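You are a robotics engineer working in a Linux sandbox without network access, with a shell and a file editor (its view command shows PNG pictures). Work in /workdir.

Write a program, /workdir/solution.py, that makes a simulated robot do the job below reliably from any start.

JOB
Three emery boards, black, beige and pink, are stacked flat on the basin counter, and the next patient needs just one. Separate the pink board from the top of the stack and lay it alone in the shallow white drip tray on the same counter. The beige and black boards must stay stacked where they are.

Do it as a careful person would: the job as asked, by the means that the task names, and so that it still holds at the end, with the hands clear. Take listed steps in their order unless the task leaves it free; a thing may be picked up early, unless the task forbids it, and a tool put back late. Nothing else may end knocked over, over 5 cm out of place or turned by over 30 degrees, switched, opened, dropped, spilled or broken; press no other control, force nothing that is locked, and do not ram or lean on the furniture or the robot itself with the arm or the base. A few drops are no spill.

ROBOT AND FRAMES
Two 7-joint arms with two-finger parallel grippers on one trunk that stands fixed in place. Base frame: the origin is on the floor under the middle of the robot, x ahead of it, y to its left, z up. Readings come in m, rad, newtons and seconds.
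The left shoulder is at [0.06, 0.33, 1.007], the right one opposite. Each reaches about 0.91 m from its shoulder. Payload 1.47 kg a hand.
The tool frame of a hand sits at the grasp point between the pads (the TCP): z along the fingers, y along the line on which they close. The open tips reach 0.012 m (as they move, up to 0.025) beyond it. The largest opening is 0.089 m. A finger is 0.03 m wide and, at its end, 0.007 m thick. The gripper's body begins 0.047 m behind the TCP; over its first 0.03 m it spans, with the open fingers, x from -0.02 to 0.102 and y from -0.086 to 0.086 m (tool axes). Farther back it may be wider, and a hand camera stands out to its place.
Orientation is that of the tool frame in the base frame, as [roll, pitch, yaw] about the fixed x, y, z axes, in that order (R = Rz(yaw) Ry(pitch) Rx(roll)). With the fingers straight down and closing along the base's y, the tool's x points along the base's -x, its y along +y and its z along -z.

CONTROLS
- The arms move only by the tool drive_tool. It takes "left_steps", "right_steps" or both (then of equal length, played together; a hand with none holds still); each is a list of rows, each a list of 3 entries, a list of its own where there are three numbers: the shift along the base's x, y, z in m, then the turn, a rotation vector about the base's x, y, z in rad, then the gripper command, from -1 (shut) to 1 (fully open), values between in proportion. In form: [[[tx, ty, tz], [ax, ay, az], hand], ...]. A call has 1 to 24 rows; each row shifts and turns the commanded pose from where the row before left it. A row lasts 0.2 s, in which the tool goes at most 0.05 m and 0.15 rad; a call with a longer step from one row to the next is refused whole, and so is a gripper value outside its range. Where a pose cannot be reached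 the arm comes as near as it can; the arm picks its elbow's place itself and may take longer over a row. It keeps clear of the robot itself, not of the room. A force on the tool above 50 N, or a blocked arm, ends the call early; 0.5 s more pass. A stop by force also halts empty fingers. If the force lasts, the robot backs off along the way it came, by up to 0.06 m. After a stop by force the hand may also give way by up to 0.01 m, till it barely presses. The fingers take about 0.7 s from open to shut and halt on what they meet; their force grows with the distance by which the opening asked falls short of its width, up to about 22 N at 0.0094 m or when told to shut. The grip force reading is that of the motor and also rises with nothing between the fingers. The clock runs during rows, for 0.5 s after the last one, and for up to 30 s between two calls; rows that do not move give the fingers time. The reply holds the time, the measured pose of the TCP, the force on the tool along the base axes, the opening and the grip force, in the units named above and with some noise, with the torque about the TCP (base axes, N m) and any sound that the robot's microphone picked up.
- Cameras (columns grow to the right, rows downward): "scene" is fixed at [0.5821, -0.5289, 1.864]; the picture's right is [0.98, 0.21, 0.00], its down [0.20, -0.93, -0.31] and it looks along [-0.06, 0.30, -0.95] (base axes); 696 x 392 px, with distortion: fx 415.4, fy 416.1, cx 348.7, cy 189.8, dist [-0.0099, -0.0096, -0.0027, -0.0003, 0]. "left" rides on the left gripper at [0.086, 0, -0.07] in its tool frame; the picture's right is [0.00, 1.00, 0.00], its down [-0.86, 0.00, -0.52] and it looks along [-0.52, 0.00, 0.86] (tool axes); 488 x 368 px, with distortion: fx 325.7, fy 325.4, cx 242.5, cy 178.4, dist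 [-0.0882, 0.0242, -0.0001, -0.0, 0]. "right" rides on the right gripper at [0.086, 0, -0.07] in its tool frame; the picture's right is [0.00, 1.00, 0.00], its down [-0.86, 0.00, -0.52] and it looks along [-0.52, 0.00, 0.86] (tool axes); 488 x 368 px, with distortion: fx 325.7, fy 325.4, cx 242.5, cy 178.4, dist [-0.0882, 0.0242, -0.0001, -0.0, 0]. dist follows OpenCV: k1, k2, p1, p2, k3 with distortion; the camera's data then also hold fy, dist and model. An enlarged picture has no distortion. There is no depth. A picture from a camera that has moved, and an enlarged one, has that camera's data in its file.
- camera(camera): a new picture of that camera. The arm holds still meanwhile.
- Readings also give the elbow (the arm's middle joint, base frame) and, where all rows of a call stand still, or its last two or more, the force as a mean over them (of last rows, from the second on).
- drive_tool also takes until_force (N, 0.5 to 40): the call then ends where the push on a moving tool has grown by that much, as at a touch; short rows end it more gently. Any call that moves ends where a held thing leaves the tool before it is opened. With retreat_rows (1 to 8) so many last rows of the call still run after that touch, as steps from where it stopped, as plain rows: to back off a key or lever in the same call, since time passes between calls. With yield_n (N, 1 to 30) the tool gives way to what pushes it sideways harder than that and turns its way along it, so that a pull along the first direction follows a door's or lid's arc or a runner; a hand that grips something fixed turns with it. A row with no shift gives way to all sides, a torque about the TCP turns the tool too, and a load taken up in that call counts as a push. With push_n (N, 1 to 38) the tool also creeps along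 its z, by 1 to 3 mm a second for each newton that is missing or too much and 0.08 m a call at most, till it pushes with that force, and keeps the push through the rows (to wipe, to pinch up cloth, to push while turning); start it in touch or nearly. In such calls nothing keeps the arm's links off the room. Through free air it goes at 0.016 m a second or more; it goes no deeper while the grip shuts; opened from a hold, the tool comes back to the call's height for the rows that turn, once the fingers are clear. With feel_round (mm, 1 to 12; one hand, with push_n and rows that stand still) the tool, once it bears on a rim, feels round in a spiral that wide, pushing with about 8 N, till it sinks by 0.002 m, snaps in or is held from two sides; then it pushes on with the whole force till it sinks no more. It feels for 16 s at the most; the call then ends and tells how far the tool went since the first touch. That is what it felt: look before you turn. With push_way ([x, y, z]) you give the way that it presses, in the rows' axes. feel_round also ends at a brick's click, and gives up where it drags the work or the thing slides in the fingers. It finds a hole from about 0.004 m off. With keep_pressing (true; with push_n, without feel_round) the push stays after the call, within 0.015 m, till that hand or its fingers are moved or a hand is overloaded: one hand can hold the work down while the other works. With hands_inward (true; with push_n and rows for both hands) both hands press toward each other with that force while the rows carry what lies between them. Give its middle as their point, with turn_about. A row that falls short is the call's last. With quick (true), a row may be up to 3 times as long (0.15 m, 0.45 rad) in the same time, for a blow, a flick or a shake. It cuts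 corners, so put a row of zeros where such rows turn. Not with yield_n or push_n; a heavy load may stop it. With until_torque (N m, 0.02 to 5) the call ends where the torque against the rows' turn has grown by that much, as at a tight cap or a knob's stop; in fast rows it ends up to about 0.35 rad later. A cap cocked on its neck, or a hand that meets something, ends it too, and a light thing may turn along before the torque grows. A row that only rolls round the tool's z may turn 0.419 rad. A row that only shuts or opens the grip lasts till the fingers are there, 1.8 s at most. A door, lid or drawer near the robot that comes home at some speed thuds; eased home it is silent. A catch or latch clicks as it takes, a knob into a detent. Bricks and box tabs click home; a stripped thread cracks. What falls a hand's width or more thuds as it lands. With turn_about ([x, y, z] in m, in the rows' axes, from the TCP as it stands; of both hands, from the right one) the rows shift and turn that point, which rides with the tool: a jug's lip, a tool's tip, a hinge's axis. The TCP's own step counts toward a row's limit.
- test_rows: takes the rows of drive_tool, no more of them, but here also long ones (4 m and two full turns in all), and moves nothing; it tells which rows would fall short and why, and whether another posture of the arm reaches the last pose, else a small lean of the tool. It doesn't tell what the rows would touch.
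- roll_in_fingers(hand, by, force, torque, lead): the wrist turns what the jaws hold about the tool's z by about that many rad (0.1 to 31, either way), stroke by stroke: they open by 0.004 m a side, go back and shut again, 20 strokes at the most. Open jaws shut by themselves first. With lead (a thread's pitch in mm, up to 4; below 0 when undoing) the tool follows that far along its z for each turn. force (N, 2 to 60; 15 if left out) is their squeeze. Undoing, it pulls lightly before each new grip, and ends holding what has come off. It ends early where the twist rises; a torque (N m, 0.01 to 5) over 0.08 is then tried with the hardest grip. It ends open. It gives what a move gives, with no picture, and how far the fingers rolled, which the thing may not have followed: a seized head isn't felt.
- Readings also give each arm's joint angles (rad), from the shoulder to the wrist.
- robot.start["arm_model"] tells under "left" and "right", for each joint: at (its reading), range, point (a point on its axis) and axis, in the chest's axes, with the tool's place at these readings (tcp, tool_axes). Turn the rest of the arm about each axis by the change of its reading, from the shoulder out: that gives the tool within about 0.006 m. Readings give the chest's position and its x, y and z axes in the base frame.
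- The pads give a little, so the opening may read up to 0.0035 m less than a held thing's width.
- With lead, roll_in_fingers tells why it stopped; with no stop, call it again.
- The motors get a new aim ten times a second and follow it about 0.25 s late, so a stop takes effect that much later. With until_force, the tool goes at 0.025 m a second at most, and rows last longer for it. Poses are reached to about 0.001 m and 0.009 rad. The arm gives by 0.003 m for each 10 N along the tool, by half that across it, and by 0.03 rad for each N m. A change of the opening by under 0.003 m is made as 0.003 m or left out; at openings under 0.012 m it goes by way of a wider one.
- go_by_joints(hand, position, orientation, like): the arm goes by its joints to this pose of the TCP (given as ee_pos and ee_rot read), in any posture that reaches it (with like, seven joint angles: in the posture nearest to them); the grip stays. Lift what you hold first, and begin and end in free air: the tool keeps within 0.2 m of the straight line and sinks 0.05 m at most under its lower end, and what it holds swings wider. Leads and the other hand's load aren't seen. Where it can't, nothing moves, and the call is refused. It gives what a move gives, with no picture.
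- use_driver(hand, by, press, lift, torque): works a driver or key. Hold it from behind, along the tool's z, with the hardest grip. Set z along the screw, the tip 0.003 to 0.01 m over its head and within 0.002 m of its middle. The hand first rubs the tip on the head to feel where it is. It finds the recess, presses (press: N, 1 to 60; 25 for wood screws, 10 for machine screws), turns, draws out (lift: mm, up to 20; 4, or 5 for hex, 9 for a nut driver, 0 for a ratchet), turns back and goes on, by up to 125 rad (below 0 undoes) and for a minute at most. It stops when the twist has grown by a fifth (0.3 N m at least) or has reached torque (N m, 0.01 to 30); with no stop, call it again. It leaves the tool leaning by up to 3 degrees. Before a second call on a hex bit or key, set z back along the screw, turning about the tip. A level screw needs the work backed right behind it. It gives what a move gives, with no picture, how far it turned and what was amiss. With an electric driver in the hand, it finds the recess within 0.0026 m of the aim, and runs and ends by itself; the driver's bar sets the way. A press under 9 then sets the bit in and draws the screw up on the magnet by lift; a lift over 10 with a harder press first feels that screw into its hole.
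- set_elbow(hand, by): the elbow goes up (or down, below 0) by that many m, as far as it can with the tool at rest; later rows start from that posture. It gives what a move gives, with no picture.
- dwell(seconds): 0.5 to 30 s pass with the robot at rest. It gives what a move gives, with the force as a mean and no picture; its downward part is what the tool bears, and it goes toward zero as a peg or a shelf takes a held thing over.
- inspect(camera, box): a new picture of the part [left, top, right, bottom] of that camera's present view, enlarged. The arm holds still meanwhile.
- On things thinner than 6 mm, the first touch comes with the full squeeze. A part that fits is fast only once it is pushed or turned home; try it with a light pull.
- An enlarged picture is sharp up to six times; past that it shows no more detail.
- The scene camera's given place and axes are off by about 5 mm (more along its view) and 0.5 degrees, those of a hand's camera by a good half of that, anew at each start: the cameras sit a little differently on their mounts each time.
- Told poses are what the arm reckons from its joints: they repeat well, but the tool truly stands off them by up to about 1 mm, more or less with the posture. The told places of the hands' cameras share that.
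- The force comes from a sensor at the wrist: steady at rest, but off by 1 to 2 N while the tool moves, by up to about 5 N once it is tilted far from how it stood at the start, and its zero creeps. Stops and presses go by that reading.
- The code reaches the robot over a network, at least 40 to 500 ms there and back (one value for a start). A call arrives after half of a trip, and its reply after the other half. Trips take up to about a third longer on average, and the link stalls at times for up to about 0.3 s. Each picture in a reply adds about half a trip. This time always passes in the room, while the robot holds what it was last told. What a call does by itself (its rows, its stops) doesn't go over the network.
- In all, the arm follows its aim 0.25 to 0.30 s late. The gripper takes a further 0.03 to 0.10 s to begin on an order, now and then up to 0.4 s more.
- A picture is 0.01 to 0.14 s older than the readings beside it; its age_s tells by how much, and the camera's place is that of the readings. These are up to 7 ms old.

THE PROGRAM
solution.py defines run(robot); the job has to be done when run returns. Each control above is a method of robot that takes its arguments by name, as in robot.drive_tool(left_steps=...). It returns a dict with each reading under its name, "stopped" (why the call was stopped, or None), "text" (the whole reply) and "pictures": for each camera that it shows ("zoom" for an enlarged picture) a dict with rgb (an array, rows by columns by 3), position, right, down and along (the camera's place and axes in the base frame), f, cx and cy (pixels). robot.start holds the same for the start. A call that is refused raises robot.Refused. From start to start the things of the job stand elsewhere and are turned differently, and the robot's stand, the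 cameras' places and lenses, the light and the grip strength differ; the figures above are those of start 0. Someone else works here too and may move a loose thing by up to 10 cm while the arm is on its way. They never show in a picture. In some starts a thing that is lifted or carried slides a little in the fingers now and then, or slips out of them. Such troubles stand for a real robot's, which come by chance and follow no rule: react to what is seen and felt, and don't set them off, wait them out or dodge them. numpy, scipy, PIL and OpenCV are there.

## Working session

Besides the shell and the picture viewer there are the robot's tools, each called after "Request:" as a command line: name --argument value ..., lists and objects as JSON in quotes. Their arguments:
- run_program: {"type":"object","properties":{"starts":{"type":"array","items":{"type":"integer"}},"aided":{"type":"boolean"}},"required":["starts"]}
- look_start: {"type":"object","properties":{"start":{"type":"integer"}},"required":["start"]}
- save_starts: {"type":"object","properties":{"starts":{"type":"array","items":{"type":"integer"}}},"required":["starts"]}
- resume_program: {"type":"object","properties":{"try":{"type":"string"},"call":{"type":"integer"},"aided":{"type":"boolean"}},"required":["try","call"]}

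Start 0 reads:
time_s: 0.0
left_ee_pos: [0.3189, -0.0318, 1.194]
left_ee_rot: [3.141, 0.0, -3.141]
left_force: [0.0, 0.0, 0.0]
left_ft_torque: [0.0, 0.0, 0.0]
left_opening: 0.0888
left_finger_force: 0.2
left_joint angles: [0.953, -0.019, -0.003, 1.403, 0.0, 1.758, -2.19]
left_elbow: [0.087, 0.2921, 1.3011]
right_ee_pos: [0.3762, -0.4183, 1.1831]
right_ee_rot: [-3.14, 0.002, 3.14]
right_force: [0.0, 0.0, 0.0]
right_ft_torque: [0.0, 0.0, 0.0]
right_opening: 0.0888
right_finger_force: 0.0
right_joint angles: [-1.218, -0.569, 0.588, 1.812, 0.312, 1.806, 2.513]
right_elbow: [0.0458, -0.2061, 1.277]
chest position: [0.0001, -0.0001, 1.0069]
chest axes: [[1.0, 0.0, 0.0], [0.0, 1.0, 0.0], [0.0, 0.0, 1.0]]
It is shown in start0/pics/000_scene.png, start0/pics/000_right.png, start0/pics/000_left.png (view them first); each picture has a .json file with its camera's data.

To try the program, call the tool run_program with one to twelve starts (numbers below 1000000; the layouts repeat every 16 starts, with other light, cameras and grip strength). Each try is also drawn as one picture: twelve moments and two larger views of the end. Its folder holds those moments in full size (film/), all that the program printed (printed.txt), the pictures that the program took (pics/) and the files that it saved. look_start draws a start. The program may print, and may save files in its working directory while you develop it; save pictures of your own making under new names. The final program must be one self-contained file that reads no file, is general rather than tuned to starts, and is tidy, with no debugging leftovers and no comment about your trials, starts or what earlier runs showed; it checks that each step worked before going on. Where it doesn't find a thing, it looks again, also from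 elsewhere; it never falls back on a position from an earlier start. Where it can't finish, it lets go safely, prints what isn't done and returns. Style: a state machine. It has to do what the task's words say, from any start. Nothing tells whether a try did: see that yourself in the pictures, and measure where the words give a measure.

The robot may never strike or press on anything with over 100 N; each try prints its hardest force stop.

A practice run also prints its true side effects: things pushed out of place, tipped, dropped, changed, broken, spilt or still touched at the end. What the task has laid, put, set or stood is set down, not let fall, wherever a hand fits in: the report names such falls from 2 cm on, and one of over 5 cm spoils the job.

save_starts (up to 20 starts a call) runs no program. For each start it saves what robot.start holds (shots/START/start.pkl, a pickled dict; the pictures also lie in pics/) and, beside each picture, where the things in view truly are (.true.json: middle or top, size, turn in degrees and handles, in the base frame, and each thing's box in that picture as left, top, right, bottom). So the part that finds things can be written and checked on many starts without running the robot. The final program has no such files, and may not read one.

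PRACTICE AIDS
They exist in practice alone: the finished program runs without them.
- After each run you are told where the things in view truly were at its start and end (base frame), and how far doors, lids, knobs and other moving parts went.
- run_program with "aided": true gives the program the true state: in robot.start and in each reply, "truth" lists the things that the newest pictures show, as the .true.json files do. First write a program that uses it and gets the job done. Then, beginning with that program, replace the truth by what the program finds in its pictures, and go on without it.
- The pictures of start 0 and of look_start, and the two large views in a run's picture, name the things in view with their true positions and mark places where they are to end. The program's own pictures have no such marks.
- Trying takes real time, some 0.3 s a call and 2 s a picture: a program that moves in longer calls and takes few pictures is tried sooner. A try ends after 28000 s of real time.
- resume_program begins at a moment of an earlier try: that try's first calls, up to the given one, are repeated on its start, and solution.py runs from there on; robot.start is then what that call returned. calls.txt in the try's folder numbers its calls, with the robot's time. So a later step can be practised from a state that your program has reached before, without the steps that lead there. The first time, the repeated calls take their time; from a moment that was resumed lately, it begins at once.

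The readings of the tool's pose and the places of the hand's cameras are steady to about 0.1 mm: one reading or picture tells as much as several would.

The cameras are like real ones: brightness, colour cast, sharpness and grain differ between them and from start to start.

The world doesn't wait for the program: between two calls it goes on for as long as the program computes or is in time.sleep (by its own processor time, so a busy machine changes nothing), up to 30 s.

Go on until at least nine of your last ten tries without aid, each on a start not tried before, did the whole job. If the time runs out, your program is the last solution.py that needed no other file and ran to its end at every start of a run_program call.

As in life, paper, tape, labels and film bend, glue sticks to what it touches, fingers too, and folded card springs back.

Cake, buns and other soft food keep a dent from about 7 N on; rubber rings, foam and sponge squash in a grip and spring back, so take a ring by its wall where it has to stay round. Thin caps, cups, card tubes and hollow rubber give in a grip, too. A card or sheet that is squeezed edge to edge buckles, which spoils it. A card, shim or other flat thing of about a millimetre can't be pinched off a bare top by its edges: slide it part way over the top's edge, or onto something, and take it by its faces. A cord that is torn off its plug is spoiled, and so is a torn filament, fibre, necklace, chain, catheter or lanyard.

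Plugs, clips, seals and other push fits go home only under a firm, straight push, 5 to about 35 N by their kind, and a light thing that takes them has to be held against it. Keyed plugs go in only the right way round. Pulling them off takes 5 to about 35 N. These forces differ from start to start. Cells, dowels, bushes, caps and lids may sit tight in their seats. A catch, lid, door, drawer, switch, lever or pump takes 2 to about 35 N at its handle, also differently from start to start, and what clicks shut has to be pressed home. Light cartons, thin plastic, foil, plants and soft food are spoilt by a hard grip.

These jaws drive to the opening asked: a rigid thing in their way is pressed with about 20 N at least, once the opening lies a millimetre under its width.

```bash
cd /workdir; ls -laR . | head -50; cat start0/pics/*.json; nproc; python3 -c "import cv2,sys;print(cv2.__version__,sys.version)"
```

```text
.:
total 16
drwxr-xr-x  4 agent agent 4096 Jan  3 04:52 .
drwxr-xr-x 22 root  root  4096 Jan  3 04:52 ..
drwxr-xr-x  2 agent agent 4096 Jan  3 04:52 pics
drwxr-xr-x  3 agent agent 4096 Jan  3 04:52 start0

./pics:
total 8
drwxr-xr-x 2 agent agent 4096 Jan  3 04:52 .
drwxr-xr-x 4 agent agent 4096 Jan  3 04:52 ..

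./start0:
total 12
drwxr-xr-x 3 agent agent 4096 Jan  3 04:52 .
drwxr-xr-x 4 agent agent 4096 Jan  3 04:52 ..
drwxr-xr-x 2 agent agent 4096 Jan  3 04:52 pics

./start0/pics:
total 828
drwxr-xr-x 2 agent agent   4096 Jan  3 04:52 .
drwxr-xr-x 3 agent agent   4096 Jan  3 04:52 ..
-rw-r--r-- 1 agent agent    272 Jan  1  1970 000_left.json
-rw-r--r-- 1 agent agent 222571 Jan  1  1970 000_left.png
-rw-r--r-- 1 agent agent    274 Jan  1  1970 000_right.json
-rw-r--r-- 1 agent agent 265813 Jan  1  1970 000_right.png
-rw-r--r-- 1 agent agent    277 Jan  1  1970 000_scene.json
-rw-r--r-- 1 agent agent 334724 Jan  1  1970 000_scene.png
{"position": [0.2324, -0.0317, 1.2635], "right": [-0.001, 1.0, -0.0001], "down": [0.8557, 0.0009, 0.5175], "along": [0.5175, 0.0005, -0.8557], "f": 325.7, "cx": 242.5, "cy": 178.4, "fy": 325.4, "dist": [-0.0882, 0.0242, -0.0001, -0.0, 0], "model": "radial", "age_s": 0.05}{"position": [0.289, -0.4174, 1.2519], "right": [0.0016, 1.0, -0.0023], "down": [0.8549, -0.0001, 0.5189], "along": [0.5189, -0.0028, -0.8549], "f": 325.7, "cx": 242.5, "cy": 178.4, "fy": 325.4, "dist": [-0.0882, 0.0242, -0.0001, -0.0, 0], "model": "radial", "age_s": 0.043}{"position": [0.5821, -0.5289, 1.864], "right": [0.9781, 0.2083, 0.0], "down": [0.1981, -0.9301, -0.3093], "along": [-0.0644, 0.3025, -0.951], "f": 415.4, "cx": 348.7, "cy": 189.8, "fy": 416.1, "dist": [-0.0099, -0.0096, -0.0027, -0.0003, 0], "model": "radial", "age_s": 0.089}2
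4.12.0 3.13.15 (main, Aug  5 2026, 12:25:43) [GCC 15.3.0]
```

View /workdir/start0/pics/000_scene.png

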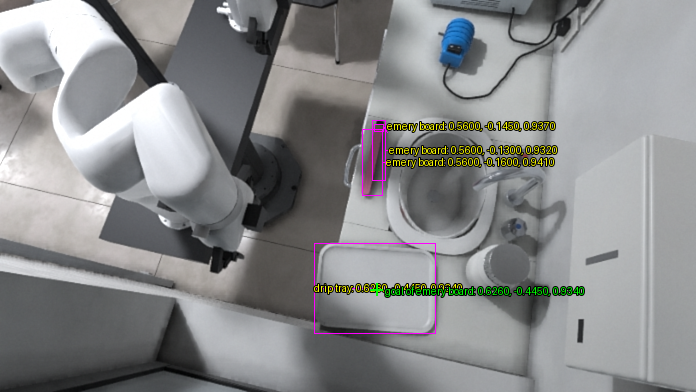

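View /workdir/start0/pics/000_right.png

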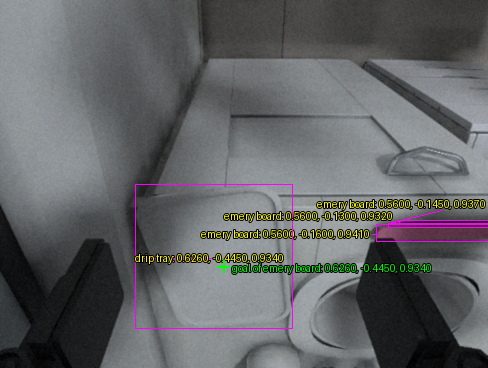

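View /workdir/start0/pics/000_left.png

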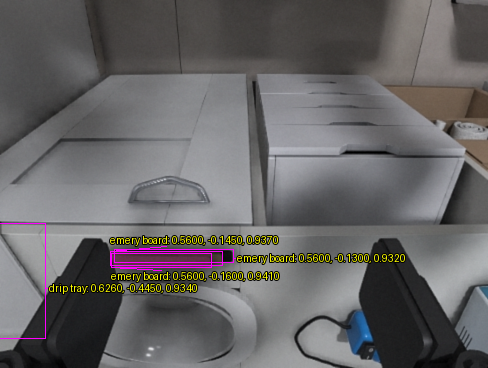

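Request:
save_starts --starts '[0,1,2,3,4,5,6,7,8,9,10,11,12,13,14,15]'

```text
shots/0: start.pkl, pics/000_scene.true.json, pics/000_right.true.json, pics/000_left.true.json
shots/1: start.pkl, pics/000_scene.true.json, pics/000_right.true.json, pics/000_left.true.json
shots/2: start.pkl, pics/000_scene.true.json, pics/000_right.true.json, pics/000_left.true.json
shots/3: start.pkl, pics/000_scene.true.json, pics/000_right.true.json, pics/000_left.true.json
shots/4: start.pkl, pics/000_scene.true.json, pics/000_right.true.json, pics/000_left.true.json
shots/5: start.pkl, pics/000_scene.true.json, pics/000_right.true.json, pics/000_left.true.json
shots/6: start.pkl, pics/000_scene.true.json, pics/000_right.true.json, pics/000_left.true.json
shots/7: start.pkl, pics/000_scene.true.json, pics/000_right.true.json, pics/000_left.true.json
shots/8: start.pkl, pics/000_scene.true.json, pics/000_right.true.json, pics/000_left.true.json
shots/9: start.pkl, pics/000_scene.true.json, pics/000_right.true.json, pics/000_left.true.json
shots/10: start.pkl, pics/000_scene.true.json, pics/000_right.true.json, pics/000_left.true.json
shots/11: start.pkl, pics/000_scene.true.json, pics/000_right.true.json, pics/000_left.true.json
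shots/12: start.pkl, pics/000_scene.true.json, pics/000_right.true.json, pics/000_left.true.json
shots/13: start.pkl, pics/000_scene.true.json, pics/000_right.true.json, pics/000_left.true.json
shots/14: start.pkl, pics/000_scene.true.json, pics/000_right.true.json, pics/000_left.true.json
shots/15: start.pkl, pics/000_scene.true.json, pics/000_right.true.json, pics/000_left.true.json
```

```bash
cd /workdir; cat shots/0/pics/000_scene.true.json; echo; ls shots/0/pics; python3 -c "
import pickle,json
import numpy as np
d=pickle.load(open('shots/0/start.pkl','rb'))
for k,v in d.items():
    if k!='pictures': print(k,v)
for k,v in d['pictures'].items(): print(k,{a:(b if a!='rgb' else b.shape) for a,b in v.items()})
for s in range(16):
    d=pickle.load(open(f'shots/{s}/start.pkl','rb'))
    print(s,d['left_ee_pos'],d['right_ee_pos'],d['pictures']['scene']['position'], d['chest position'])
    t=json.load(open(f'shots/{s}/pics/000_scene.true.json'))
    for o in (t if isinstance(t,list) else t['things']): print('   ',o)
"
```

```text
{"time_s": 0.0, "things": [{"name": "emery board", "centre": [0.56, -0.16, 0.941], "size": [0.17, 0.02, 0.004], "yaw": -90.0, "tilt": 0, "foot_top_z": [0.939, 0.943], "box": [362, 129, 382, 195]}, {"name": "drip mat", "top": [0.626, -0.445, 0.934], "size": [0.238, 0.158], "yaw": 8.0}, {"name": "drip tray", "centre": [0.626, -0.445, 0.934], "size": [0.25, 0.17, 0.008], "yaw": 8.0, "tilt": 0, "foot_top_z": [0.93, 0.938], "box": [314, 243, 435, 333]}, {"name": "emery board", "centre": [0.56, -0.13, 0.932], "size": [0.17, 0.02, 0.004], "yaw": -90.0, "tilt": 0, "foot_top_z": [0.93, 0.934], "box": [372, 120, 385, 180]}, {"name": "emery board", "centre": [0.56, -0.145, 0.937], "size": [0.17, 0.02, 0.004], "yaw": -90.0, "tilt": 0, "foot_top_z": [0.934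, 0.939], "box": [374, 124, 383, 131]}]}
000_left.json
000_left.png
000_left.true.json
000_right.json
000_right.png
000_right.true.json
000_scene.json
000_scene.png
000_scene.true.json
stopped None
text time_s: 0.0
left_ee_pos: [0.3189, -0.0318, 1.194]
left_ee_rot: [3.141, 0.0, -3.141]
left_force: [0.0, 0.0, 0.0]
left_ft_torque: [0.0, 0.0, 0.0]
left_opening: 0.0888
left_finger_force: 0.2
left_joint angles: [0.953, -0.019, -0.003, 1.403, 0.0, 1.758, -2.19]
left_elbow: [0.087, 0.2921, 1.3011]
right_ee_pos: [0.3762, -0.4183, 1.1831]
right_ee_rot: [-3.14, 0.002, 3.14]
right_force: [0.0, 0.0, 0.0]
right_ft_torque: [0.0, 0.0, 0.0]
right_opening: 0.0888
right_finger_force: 0.0
right_joint angles: [-1.218, -0.569, 0.588, 1.812, 0.312, 1.806, 2.513]
right_elbow: [0.0458, -0.2061, 1.277]
chest position: [0.0001, -0.0001, 1.0069]
chest axes: [[1.0, 0.0, 0.0], [0.0, 1.0, 0.0], [0.0, 0.0, 1.0]]
time_s 0.0
left_ee_pos [0.3189, -0.0318, 1.194]
left_ee_rot [3.141, 0.0, -3.141]
left_force [0.0, 0.0, 0.0]
left_ft_torque [0.0, 0.0, 0.0]
left_opening 0.0888
left_finger_force 0.2
left_joint angles [0.953, -0.019, -0.003, 1.403, 0.0, 1.758, -2.19]
left_elbow [0.087, 0.2921, 1.3011]
right_ee_pos [0.3762, -0.4183, 1.1831]
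right_ee_rot [-3.14, 0.002, 3.14]
right_force [0.0, 0.0, 0.0]
right_ft_torque [0.0, 0.0, 0.0]
right_opening 0.0888
right_finger_force 0.0
right_joint angles [-1.218, -0.569, 0.588, 1.812, 0.312, 1.806, 2.513]
right_elbow [0.0458, -0.2061, 1.277]
chest position [0.0001, -0.0001, 1.0069]
chest axes [[1.0, 0.0, 0.0], [0.0, 1.0, 0.0], [0.0, 0.0, 1.0]]
arm_model {'left': {'at': [0.9533, -0.01902, -0.00332, 1.4029, 0.0, 1.75755, -2.19091], 'range': [[-3.05433, 3.05433], [-2.02458, 2.05949], [-3.05433, 3.05433], [-0.05236, 3.15905], [-3.05433, 3.05433], [-1.65806, 3.10669], [-3.05433, 3.05433]], 'point': [[0.06, 0.33, 0.0], [0.06, 0.33, 0.0], [0.0568, 0.3345, 0.2929], [0.0873, 0.2919, 0.2939], [0.2747, 0.0298, 0.4337], [0.2747, 0.0298, 0.4337], [0.3189, -0.032, 0.3367]], 'axis': [[0.0, 0.0, -1.0], [0.8153, 0.579, 0.0], [0.011, -0.0155, -0.9998], [0.8134, 0.5817, -0.0001], [-0.5716, 0.7992, -0.1858], [0.8134, 0.5817, 0.0], [-0.0001, 0.0001, 1.0]], 'slides': [False, False, False, False, False, False, False], 'tcp': [0.3189, -0.032, 0.1869], 'tool_axes': [[-1.0, -0.0007, -0.0001], [-0.0007, 1.0, -0.0001], [0.0001, -0.0001, -1.0]]}, 'right': {'at': [-1.21876, -0.56968, 0.588, 1.81113, 0.31259, 1.80589, 2.51258], 'range': [[-3.05433, 3.05433], [-2.02458, 2.05949], [-3.05433, 3.05433], [-0.05236, 3.15905], [-3.05433, 3.05433], [-1.65806, 3.10669], [-3.05433, 3.05433]], 'point': [[0.06, -0.33, 0.0], [0.06, -0.33, 0.0], [0.0055, -0.1816, 0.2467], [0.0455, -0.2061, 0.2703], [0.3143, -0.3731, 0.4226], [0.3143, -0.3731, 0.4226], [0.3759, -0.4181, 0.3258]], 'axis': [[0.0, 0.0, 1.0], [0.9387, 0.3448, 0.0], [-0.186, 0.5063, 0.842], [0.62, 0.7253, -0.2992], [0.7846, -0.5736, 0.2354], [0.5902, 0.8073, -0.0003], [0.002, -0.0018, -1.0]], 'slides': [False, False, False, False, False, False, False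], 'tcp': [0.3762, -0.4184, 0.176], 'tool_axes': [[-1.0, 0.0023, -0.002], [0.0023, 1.0, -0.0018], [0.002, -0.0018, -1.0]]}}
scene {'position': array([ 0.5821, -0.5289,  1.864 ]), 'right': array([0.9781, 0.2083, 0.    ]), 'down': array([ 0.1981, -0.9301, -0.3093]), 'along': array([-0.0644,  0.3025, -0.951 ]), 'f': 415.4, 'cx': 348.7, 'cy': 189.8, 'fy': 416.1, 'dist': array([-0.0099, -0.0096, -0.0027, -0.0003,  0.    ]), 'model': 'radial', 'age_s': 0.089, 'rgb': (392, 696, 3)}
right {'position': array([ 0.289 , -0.4174,  1.2519]), 'right': array([ 0.0016,  1.    , -0.0023]), 'down': array([ 8.549e-01, -1.000e-04,  5.189e-01]), 'along': array([ 0.5189, -0.0028, -0.8549]), 'f': 325.7, 'cx': 242.5, 'cy': 178.4, 'fy': 325.4, 'dist': array([-0.0882,  0.0242, -0.0001, -0.    ,  0.    ]), 'model': 'radial', 'age_s': 0.043, 'rgb': (368, 488, 3)}
left {'position': array([ 0.2324, -0.0317,  1.2635]), 'right': array([-1.e-03,  1.e+00, -1.e-04]), 'down': array([0.8557, 0.0009, 0.5175]), 'along': array([ 5.175e-01,  5.000e-04, -8.557e-01]), 'f': 325.7, 'cx': 242.5, 'cy': 178.4, 'fy': 325.4, 'dist': array([-0.0882,  0.0242, -0.0001, -0.    ,  0.    ]), 'model': 'radial', 'age_s': 0.05, 'rgb': (368, 488, 3)}
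0 [0.3189, -0.0318, 1.194] [0.3762, -0.4183, 1.1831] [ 0.5821 -0.5289  1.864 ] [0.0001, -0.0001, 1.0069]
    {'name': 'emery board', 'centre': [0.56, -0.16, 0.941], 'size': [0.17, 0.02, 0.004], 'yaw': -90.0, 'tilt': 0, 'foot_top_z': [0.939, 0.943], 'box': [362, 129, 382, 195]}
    {'name': 'drip mat', 'top': [0.626, -0.445, 0.934], 'size': [0.238, 0.158], 'yaw': 8.0}
    {'name': 'drip tray', 'centre': [0.626, -0.445, 0.934], 'size': [0.25, 0.17, 0.008], 'yaw': 8.0, 'tilt': 0, 'foot_top_z': [0.93, 0.938], 'box': [314, 243, 435, 333]}
    {'name': 'emery board', 'centre': [0.56, -0.13, 0.932], 'size': [0.17, 0.02, 0.004], 'yaw': -90.0, 'tilt': 0, 'foot_top_z': [0.93, 0.934], 'box': [372, 120, 385, 180]}
    {'name': 'emery board', 'centre': [0.56, -0.145, 0.937], 'size': [0.17, 0.02, 0.004], 'yaw': -90.0, 'tilt': 0, 'foot_top_z': [0.934, 0.939], 'box': [374, 124, 383, 131]}
1 [0.3167, 0.0426, 1.1708] [0.4295, -0.3314, 1.1498] [ 0.7645 -0.3449  1.9143] [-0.0001, 0.0002, 1.0069]
    {'name': 'emery board', 'centre': [0.66, -0.11, 0.941], 'size': [0.17, 0.02, 0.004], 'yaw': -90.0, 'tilt': 0, 'foot_top_z': [0.939, 0.943], 'box': [369, 177, 417, 219]}
    {'name': 'drip mat', 'top': [0.752, -0.387, 0.934], 'size': [0.238, 0.158], 'yaw': -1.0}
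    {'name': 'drip tray', 'centre': [0.752, -0.387, 0.934], 'size': [0.25, 0.17, 0.008], 'yaw': -1.0, 'tilt': 0, 'foot_top_z': [0.93, 0.938], 'box': [285, 236, 390, 350]}
    {'name': 'emery board', 'centre': [0.66, -0.095, 0.937], 'size': [0.17, 0.02, 0.004], 'yaw': -90.0, 'tilt': 0, 'foot_top_z': [0.934, 0.939], 'box': [379, 174, 421, 215]}
    {'name': 'emery board', 'centre': [0.66, -0.08, 0.932], 'size': [0.17, 0.02, 0.004], 'yaw': -90.0, 'tilt': 0, 'foot_top_z': [0.93, 0.934], 'box': [383, 172, 424, 211]}
2 [0.4619, 0.0286, 1.1371] [0.2898, -0.2637, 1.2258] [ 0.2817 -0.4356  1.8777] [-0.0, 0.0001, 1.0069]
    {'name': 'emery board', 'centre': [0.61, -0.16, 0.941], 'size': [0.17, 0.02, 0.004], 'yaw': -90.0, 'tilt': 0, 'foot_top_z': [0.939, 0.943], 'box': [282, 172, 359, 223]}
    {'name': 'drip mat', 'top': [0.723, -0.429, 0.934], 'size': [0.238, 0.158], 'yaw': -1.0}
    {'name': 'emery board', 'centre': [0.61, -0.13, 0.932], 'size': [0.17, 0.02, 0.004], 'yaw': -90.0, 'tilt': 0, 'foot_top_z': [0.93, 0.934], 'box': [270, 167, 339, 216]}
    {'name': 'emery board', 'centre': [0.61, -0.145, 0.937], 'size': [0.17, 0.02, 0.004], 'yaw': -90.0, 'tilt': 0, 'foot_top_z': [0.934, 0.939], 'box': [276, 169, 346, 220]}
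    {'name': 'air pump power switch', 'centre': [0.753, 0.159, 0.992], 'handles': [[0.76, 0.158, 0.997]], 'moves': 'turns', 'axis': [0.14, 0.99, 0.0], 'pivot': [0.754, 0.159, 0.99], 'now': -10.0, 'shut_open': [-10.0, 10.0], 'box': [221, 49, 237, 64]}
    {'name': 'air pump', 'centre': [0.75, 0.2, 0.966], 'size': [0.112, 0.086, 0.073], 'yaw': -98.0, 'tilt': 0, 'foot_top_z': [0.93, 1.003], 'box': [193, 28, 248, 83]}
3 [0.3914, -0.0007, 1.1447] [0.3431, -0.311, 1.2203] [ 0.696  -0.163   1.8801] [0.0001, 0.0001, 1.0071]
    {'name': 'emery board', 'centre': [0.61, -0.11, 0.941], 'size': [0.17, 0.02, 0.004], 'yaw': -90.0, 'tilt': 0, 'foot_top_z': [0.939, 0.943], 'box': [350, 272, 444, 317]}
    {'name': 'drip mat', 'top': [0.676, -0.37, 0.934], 'size': [0.238, 0.158], 'yaw': -5.0}
    {'name': 'emery board', 'centre': [0.61, -0.08, 0.932], 'size': [0.17, 0.02, 0.004], 'yaw': -90.0, 'tilt': 0, 'foot_top_z': [0.93, 0.934], 'box': [368, 289, 460, 324]}
    {'name': 'emery board', 'centre': [0.61, -0.095, 0.937], 'size': [0.17, 0.02, 0.004], 'yaw': -90.0, 'tilt': 0, 'foot_top_z': [0.934, 0.939], 'box': [362, 286, 452, 320]}
    {'name': 'drip tray', 'centre': [0.676, -0.37, 0.934], 'size': [0.25, 0.17, 0.008], 'yaw': -5.0, 'tilt': 0, 'foot_top_z': [0.93, 0.938], 'box': [168, 194, 317, 361]}
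4 [0.32, 0.0048, 1.2067] [0.385, -0.4522, 1.149] [ 0.4221 -0.3924  1.9127] [0.0, -0.0, 1.007]
    {'name': 'emery board', 'centre': [0.61, -0.16, 0.941], 'size': [0.17, 0.02, 0.004], 'yaw': -90.0, 'tilt': 0, 'foot_top_z': [0.939, 0.943], 'box': [278, 137, 349, 199]}
    {'name': 'drip mat', 'top': [0.697, -0.455, 0.934], 'size': [0.238, 0.158], 'yaw': 4.0}
    {'name': 'drip tray', 'centre': [0.697, -0.455, 0.934], 'size': [0.25, 0.17, 0.008], 'yaw': 4.0, 'tilt': 0, 'foot_top_z': [0.93, 0.938], 'box': [390, 161, 536, 315]}
    {'name': 'emery board', 'centre': [0.61, -0.13, 0.932], 'size': [0.17, 0.02, 0.004], 'yaw': -90.0, 'tilt': 0, 'foot_top_z': [0.93, 0.934], 'box': [267, 129, 328, 189]}
    {'name': 'emery board', 'centre': [0.61, -0.145, 0.937], 'size': [0.17, 0.02, 0.004], 'yaw': -90.0, 'tilt': 0, 'foot_top_z': [0.934, 0.939], 'box': [272, 134, 335, 194]}
5 [0.3914, 0.022, 1.1784] [0.3219, -0.3329, 1.1454] [ 0.6846 -0.1652  1.9182] [0.0001, -0.0001, 1.007]
    {'name': 'emery board', 'centre': [0.66, -0.11, 0.941], 'size': [0.17, 0.02, 0.004], 'yaw': -90.0, 'tilt': 0, 'foot_top_z': [0.939, 0.943], 'box': [339, 277, 431, 319]}
    {'name': 'drip mat', 'top': [0.731, -0.379, 0.934], 'size': [0.238, 0.158], 'yaw': -3.0}
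    {'name': 'emery board', 'centre': [0.66, -0.08, 0.932], 'size': [0.17, 0.02, 0.004], 'yaw': -90.0, 'tilt': 0, 'foot_top_z': [0.93, 0.934], 'box': [362, 295, 447, 324]}
    {'name': 'emery board', 'centre': [0.66, -0.095, 0.937], 'size': [0.17, 0.02, 0.004], 'yaw': -90.0, 'tilt': 0, 'foot_top_z': [0.934, 0.939], 'box': [427, 308, 439, 321]}
6 [0.3915, 0.0041, 1.1276] [0.3746, -0.3203, 1.1973] [ 0.6377 -0.3411  1.8875] [-0.0, -0.0, 1.007]
    {'name': 'emery board', 'centre': [0.56, -0.11, 0.941], 'size': [0.17, 0.02, 0.004], 'yaw': -90.0, 'tilt': 0, 'foot_top_z': [0.939, 0.943], 'box': [363, 152, 414, 202]}
    {'name': 'drip mat', 'top': [0.654, -0.372, 0.934], 'size': [0.238, 0.158], 'yaw': -11.0}
    {'name': 'emery board', 'centre': [0.56, -0.08, 0.932], 'size': [0.17, 0.02, 0.004], 'yaw': -90.0, 'tilt': 0, 'foot_top_z': [0.93, 0.934], 'box': [413, 145, 422, 153]}
    {'name': 'emery board', 'centre': [0.56, -0.095, 0.937], 'size': [0.17, 0.02, 0.004], 'yaw': -90.0, 'tilt': 0, 'foot_top_z': [0.934, 0.939], 'box': [374, 148, 418, 198]}
    {'name': 'drip tray', 'centre': [0.654, -0.372, 0.934], 'size': [0.25, 0.17, 0.008], 'yaw': -11.0, 'tilt': 0, 'foot_top_z': [0.93, 0.938], 'box': [284, 220, 397, 346]}
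    {'name': 'air pump power switch', 'centre': [0.703, 0.209, 0.992], 'handles': [[0.71, 0.208, 0.997]], 'moves': 'turns', 'axis': [0.14, 0.99, 0.0], 'pivot': [0.704, 0.209, 0.99], 'now': -10.0, 'shut_open': [-10.0, 10.0], 'box': [518, 116, 533, 129]}
    {'name': 'air pump', 'centre': [0.7, 0.25, 0.966], 'size': [0.112, 0.086, 0.073], 'yaw': -98.0, 'tilt': 0, 'foot_top_z': [0.93, 1.003], 'box': [506, 95, 558, 140]}
7 [0.3904, 0.0321, 1.1899] [0.3909, -0.4038, 1.1722] [ 0.7958 -0.1705  1.9168] [-0.0001, 0.0002, 1.007]
    {'name': 'emery board', 'centre': [0.66, -0.16, 0.941], 'size': [0.17, 0.02, 0.004], 'yaw': -90.0, 'tilt': 0, 'foot_top_z': [0.939, 0.943], 'box': [322, 251, 414, 285]}
    {'name': 'drip mat', 'top': [0.75, -0.424, 0.934], 'size': [0.238, 0.158], 'yaw': 169.0}
    {'name': 'emery board', 'centre': [0.66, -0.13, 0.932], 'size': [0.17, 0.02, 0.004], 'yaw': -90.0, 'tilt': 0, 'foot_top_z': [0.93, 0.934], 'box': [341, 266, 429, 289]}
    {'name': 'emery board', 'centre': [0.66, -0.145, 0.937], 'size': [0.17, 0.02, 0.004], 'yaw': -90.0, 'tilt': 0, 'foot_top_z': [0.934, 0.939], 'box': [333, 264, 422, 287]}
    {'name': 'drip tray', 'centre': [0.75, -0.424, 0.934], 'size': [0.25, 0.17, 0.008], 'yaw': 169.0, 'tilt': 0, 'foot_top_z': [0.93, 0.938], 'box': [140, 199, 285, 361]}
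8 [0.3415, 0.4133, 1.1447] [0.3409, -0.3762, 1.1834] [0.6999 0.0416 2.0705] [0.0001, 0.0001, 1.007]
    {'name': 'emery board', 'centre': [0.56, -0.16, 0.941], 'size': [0.17, 0.02, 0.004], 'yaw': -90.0, 'tilt': 0, 'foot_top_z': [0.939, 0.943], 'box': [246, 250, 321, 288]}
    {'name': 'drip mat', 'top': [0.646, -0.441, 0.934], 'size': [0.238, 0.158], 'yaw': -16.0}
    {'name': 'pot autoclave start button', 'centre': [0.615, 0.367, 0.97], 'handles': [[0.612, 0.366, 0.97]], 'moves': 'slides', 'axis': [1.0, 0.07, 0.0], 'now': -0.0, 'shut_open': [0.0, 0.003]}
    {'name': 'drip tray', 'centre': [0.646, -0.441, 0.934], 'size': [0.25, 0.17, 0.008], 'yaw': -16.0, 'tilt': 0, 'foot_top_z': [0.93, 0.938], 'box': [80, 191, 214, 324]}
    {'name': 'emery board', 'centre': [0.56, -0.145, 0.937], 'size': [0.17, 0.02, 0.004], 'yaw': -90.0, 'tilt': 0, 'foot_top_z': [0.934, 0.939], 'box': [255, 262, 327, 291]}
    {'name': 'emery board', 'centre': [0.56, -0.13, 0.932], 'size': [0.17, 0.02, 0.004], 'yaw': -90.0, 'tilt': 0, 'foot_top_z': [0.93, 0.934], 'box': [265, 266, 333, 294]}
    {'name': 'pot autoclave', 'centre': [0.746, 0.456, 1.083], 'size': [0.345, 0.26, 0.306], 'yaw': -86.0, 'tilt': 0, 'foot_top_z': [0.93, 1.236], 'box': [491, 393, 507, 396]}
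9 [0.3346, 0.4346, 1.1431] [0.4135, -0.3759, 1.1401] [ 0.8031 -0.2325  2.0077] [-0.0, -0.0002, 1.0068]
    {'name': 'emery board', 'centre': [0.56, -0.11, 0.941], 'size': [0.17, 0.02, 0.004], 'yaw': -90.0, 'tilt': 0, 'foot_top_z': [0.939, 0.943], 'box': [321, 198, 374, 231]}
    {'name': 'drip mat', 'top': [0.653, -0.383, 0.934], 'size': [0.238, 0.158], 'yaw': -6.0}
    {'name': 'drip tray', 'centre': [0.653, -0.383, 0.934], 'size': [0.25, 0.17, 0.008], 'yaw': -6.0, 'tilt': 0, 'foot_top_z': [0.93, 0.938], 'box': [234, 240, 322, 349]}
    {'name': 'pot autoclave start button', 'centre': [0.615, 0.417, 0.97], 'handles': [[0.612, 0.416, 0.97]], 'moves': 'slides', 'axis': [1.0, 0.07, 0.0], 'now': -0.0, 'shut_open': [0.0, 0.003]}
    {'name': 'emery board', 'centre': [0.56, -0.095, 0.937], 'size': [0.17, 0.02, 0.004], 'yaw': -90.0, 'tilt': 0, 'foot_top_z': [0.934, 0.939], 'box': [331, 197, 378, 229]}
    {'name': 'emery board', 'centre': [0.56, -0.08, 0.932], 'size': [0.17, 0.02, 0.004], 'yaw': -90.0, 'tilt': 0, 'foot_top_z': [0.93, 0.934], 'box': [334, 195, 382, 227]}
    {'name': 'pot autoclave lid', 'centre': [0.744, 0.52, 1.247], 'handles': [[0.723, 0.516, 1.275]], 'moves': 'turns', 'axis': [-1.0, -0.07, 0.0], 'pivot': [0.735, 0.668, 1.232], 'now': -0.0, 'shut_open': [0.0, 95.0], 'box': [569, 70, 688, 171]}
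    {'name': 'pot autoclave', 'centre': [0.746, 0.506, 1.083], 'size': [0.345, 0.26, 0.306], 'yaw': -86.0, 'tilt': 0, 'foot_top_z': [0.93, 1.236], 'box': [498, 57, 698, 224]}
    {'name': 'pot autoclave vent knob', 'centre': [0.745, 0.513, 1.302], 'handles': [[0.745, 0.513, 1.305]], 'moves': 'turns', 'axis': [0.0, 0.0, 1.0], 'pivot': [0.745, 0.513, 1.29], 'now': 0.0, 'shut_open': [0.0, 90.0], 'box': [632, 95, 657, 115]}
10 [0.3912, 0.021, 1.1839] [0.3294, -0.3865, 1.1329] [ 0.6383 -0.1847  1.908 ] [-0.0001, 0.0001, 1.0071]
    {'name': 'emery board', 'centre': [0.61, -0.16, 0.941], 'size': [0.17, 0.02, 0.004], 'yaw': -90.0, 'tilt': 0, 'foot_top_z': [0.939, 0.943], 'box': [331, 264, 412, 328]}
    {'name': 'drip mat', 'top': [0.666, -0.418, 0.934], 'size': [0.238, 0.158], 'yaw': 2.0}
    {'name': 'emery board', 'centre': [0.61, -0.13, 0.932], 'size': [0.17, 0.02, 0.004], 'yaw': -90.0, 'tilt': 0, 'foot_top_z': [0.93, 0.934], 'box': [386, 314, 425, 338]}
    {'name': 'emery board', 'centre': [0.61, -0.145, 0.937], 'size': [0.17, 0.02, 0.004], 'yaw': -90.0, 'tilt': 0, 'foot_top_z': [0.934, 0.939], 'box': [341, 280, 419, 333]}
    {'name': 'drip tray', 'centre': [0.666, -0.418, 0.934], 'size': [0.25, 0.17, 0.008], 'yaw': 2.0, 'tilt': 0, 'foot_top_z': [0.93, 0.938], 'box': [162, 157, 313, 315]}
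    {'name': 'air pump power switch', 'centre': [0.753, 0.159, 0.992], 'handles': [[0.76, 0.158, 0.997]], 'moves': 'turns', 'axis': [0.14, 0.99, 0.0], 'pivot': [0.754, 0.159, 0.99], 'now': -10.0, 'shut_open': [-10.0, 10.0]}
11 [0.3389, 0.421, 1.1785] [0.3482, -0.3544, 1.2219] [0.8511 0.1694 2.0232] [-0.0001, 0.0001, 1.007]
    {'name': 'emery board', 'centre': [0.61, -0.16, 0.941], 'size': [0.17, 0.02, 0.004], 'yaw': -90.0, 'tilt': 0, 'foot_top_z': [0.939, 0.943], 'box': [236, 264, 306, 309]}
    {'name': 'drip mat', 'top': [0.697, -0.445, 0.934], 'size': [0.238, 0.158], 'yaw': 2.0}
    {'name': 'pot autoclave start button', 'centre': [0.665, 0.367, 0.97], 'handles': [[0.662, 0.366, 0.97]], 'moves': 'slides', 'axis': [1.0, 0.07, 0.0], 'now': -0.0, 'shut_open': [0.0, 0.003]}
    {'name': 'emery board', 'centre': [0.61, -0.145, 0.937], 'size': [0.17, 0.02, 0.004], 'yaw': -90.0, 'tilt': 0, 'foot_top_z': [0.934, 0.939], 'box': [244, 277, 312, 313]}
12 [0.3913, -0.0176, 1.1473] [0.3108, -0.4077, 1.2148] [ 0.8074 -0.1695  1.8613] [0.0001, -0.0002, 1.0069]
    {'name': 'emery board', 'centre': [0.61, -0.16, 0.941], 'size': [0.17, 0.02, 0.004], 'yaw': -90.0, 'tilt': 0, 'foot_top_z': [0.939, 0.943], 'box': [343, 293, 439, 335]}
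    {'name': 'drip mat', 'top': [0.666, -0.422, 0.934], 'size': [0.238, 0.158], 'yaw': -2.0}
    {'name': 'emery board', 'centre': [0.61, -0.13, 0.932], 'size': [0.17, 0.02, 0.004], 'yaw': -90.0, 'tilt': 0, 'foot_top_z': [0.93, 0.934], 'box': [362, 311, 456, 341]}
    {'name': 'emery board', 'centre': [0.61, -0.145, 0.937], 'size': [0.17, 0.02, 0.004], 'yaw': -90.0, 'tilt': 0, 'foot_top_z': [0.934, 0.939], 'box': [354, 308, 448, 338]}
    {'name': 'air pump power switch', 'centre': [0.753, 0.159, 0.992], 'handles': [[0.76, 0.158, 0.997]], 'moves': 'turns', 'axis': [0.14, 0.99, 0.0], 'pivot': [0.754, 0.159, 0.99], 'now': -10.0, 'shut_open': [-10.0, 10.0]}
13 [0.3338, 0.4362, 1.156] [0.4301, -0.4672, 1.1737] [0.8635 0.2256 2.0035] [-0.0002, -0.0001, 1.0071]
    {'name': 'emery board', 'centre': [0.61, -0.11, 0.941], 'size': [0.17, 0.02, 0.004], 'yaw': -90.0, 'tilt': 0, 'foot_top_z': [0.939, 0.943], 'box': [241, 259, 311, 308]}
    {'name': 'drip mat', 'top': [0.686, -0.41, 0.934], 'size': [0.238, 0.158], 'yaw': 174.0}
    {'name': 'drip tray', 'centre': [0.686, -0.41, 0.934], 'size': [0.25, 0.17, 0.008], 'yaw': 174.0, 'tilt': 0, 'foot_top_z': [0.93, 0.938], 'box': [74, 183, 210, 305]}
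    {'name': 'pot autoclave start button', 'centre': [0.665, 0.417, 0.97], 'handles': [[0.662, 0.416, 0.97]], 'moves': 'slides', 'axis': [1.0, 0.07, 0.0], 'now': -0.0, 'shut_open': [0.0, 0.003]}
14 [0.4623, 0.0186, 1.1262] [0.3217, -0.3327, 1.1489] [ 0.6695 -0.1824  1.9138] [-0.0002, -0.0, 1.0069]
    {'name': 'emery board', 'centre': [0.61, -0.11, 0.941], 'size': [0.17, 0.02, 0.004], 'yaw': -90.0, 'tilt': 0, 'foot_top_z': [0.939, 0.943], 'box': [357, 269, 447, 316]}
    {'name': 'drip mat', 'top': [0.698, -0.403, 0.934], 'size': [0.238, 0.158], 'yaw': -3.0}
    {'name': 'emery board', 'centre': [0.61, -0.08, 0.932], 'size': [0.17, 0.02, 0.004], 'yaw': -90.0, 'tilt': 0, 'foot_top_z': [0.93, 0.934], 'box': [379, 288, 461, 323]}
    {'name': 'emery board', 'centre': [0.61, -0.095, 0.937], 'size': [0.17, 0.02, 0.004], 'yaw': -90.0, 'tilt': 0, 'foot_top_z': [0.934, 0.939], 'box': [368, 283, 455, 319]}
    {'name': 'air pump', 'centre': [0.75, 0.25, 0.966], 'size': [0.112, 0.086, 0.073], 'yaw': -98.0, 'tilt': 0, 'foot_top_z': [0.93, 1.003]}
    {'name': 'drip tray', 'centre': [0.698, -0.403, 0.934], 'size': [0.25, 0.17, 0.008], 'yaw': -3.0, 'tilt': 0, 'foot_top_z': [0.93, 0.938], 'box': [160, 191, 304, 353]}
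15 [0.3322, 0.4414, 1.2132] [0.3421, -0.3111, 1.1879] [0.8044 0.2145 2.0402] [-0.0, -0.0001, 1.007]
    {'name': 'emery board', 'centre': [0.66, -0.11, 0.941], 'size': [0.17, 0.02, 0.004], 'yaw': -90.0, 'tilt': 0, 'foot_top_z': [0.939, 0.943], 'box': [233, 266, 299, 316]}
    {'name': 'drip mat', 'top': [0.728, -0.415, 0.934], 'size': [0.238, 0.158], 'yaw': 176.0}
```

```bash
cd /workdir; mkdir -p my; python3 -c "
import pickle,json,cv2
import numpy as np
for cam in ['scene','left','right']:
  ims=[]
  for s in range(16):
    d=pickle.load(open(f'shots/{s}/start.pkl','rb'))
    im=np.ascontiguousarray(d['pictures'][cam]['rgb'][:,:,::-1]); print(im.shape,end='')
    im=cv2.resize(im,(696,392) if cam=='scene' else (488,368))
    cv2.putText(im,str(s),(5,25),0,1,(0,255,255),2)
    ims.append(im)
  if cam=='scene':
    for h in range(2): cv2.imwrite(f'my/{cam}{h}.png',np.vstack([np.hstack(ims[h*8+i*2:h*8+i*2+2]) for i in range(4)]))
  else: cv2.imwrite(f'my/{cam}.png',np.vstack([np.hstack(ims[i*4:i*4+4]) for i in range(4)]))
"
```

```text
(392, 696, 3)(392, 696, 3)(392, 696, 3)(392, 696, 3)(392, 696, 3)(392, 696, 3)(392, 696, 3)(392, 696, 3)(392, 696, 3)(392, 696, 3)(392, 696, 3)(392, 696, 3)(392, 696, 3)(392, 696, 3)(392, 696, 3)(392, 696, 3)(368, 488, 3)(368, 488, 3)(368, 488, 3)(368, 488, 3)(368, 488, 3)(368, 488, 3)(368, 488, 3)(368, 488, 3)(368, 488, 3)(368, 488, 3)(368, 488, 3)(368, 488, 3)(368, 488, 3)(368, 488, 3)(368, 488, 3)(368, 488, 3)(368, 488, 3)(368, 488, 3)(368, 488, 3)(368, 488, 3)(368, 488, 3)(368, 488, 3)(368, 488, 3)(368, 488, 3)(368, 488, 3)(368, 488, 3)(368, 488, 3)(368, 488, 3)(368, 488, 3)(368, 488, 3)(368, 488, 3)(368, 488, 3)
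```

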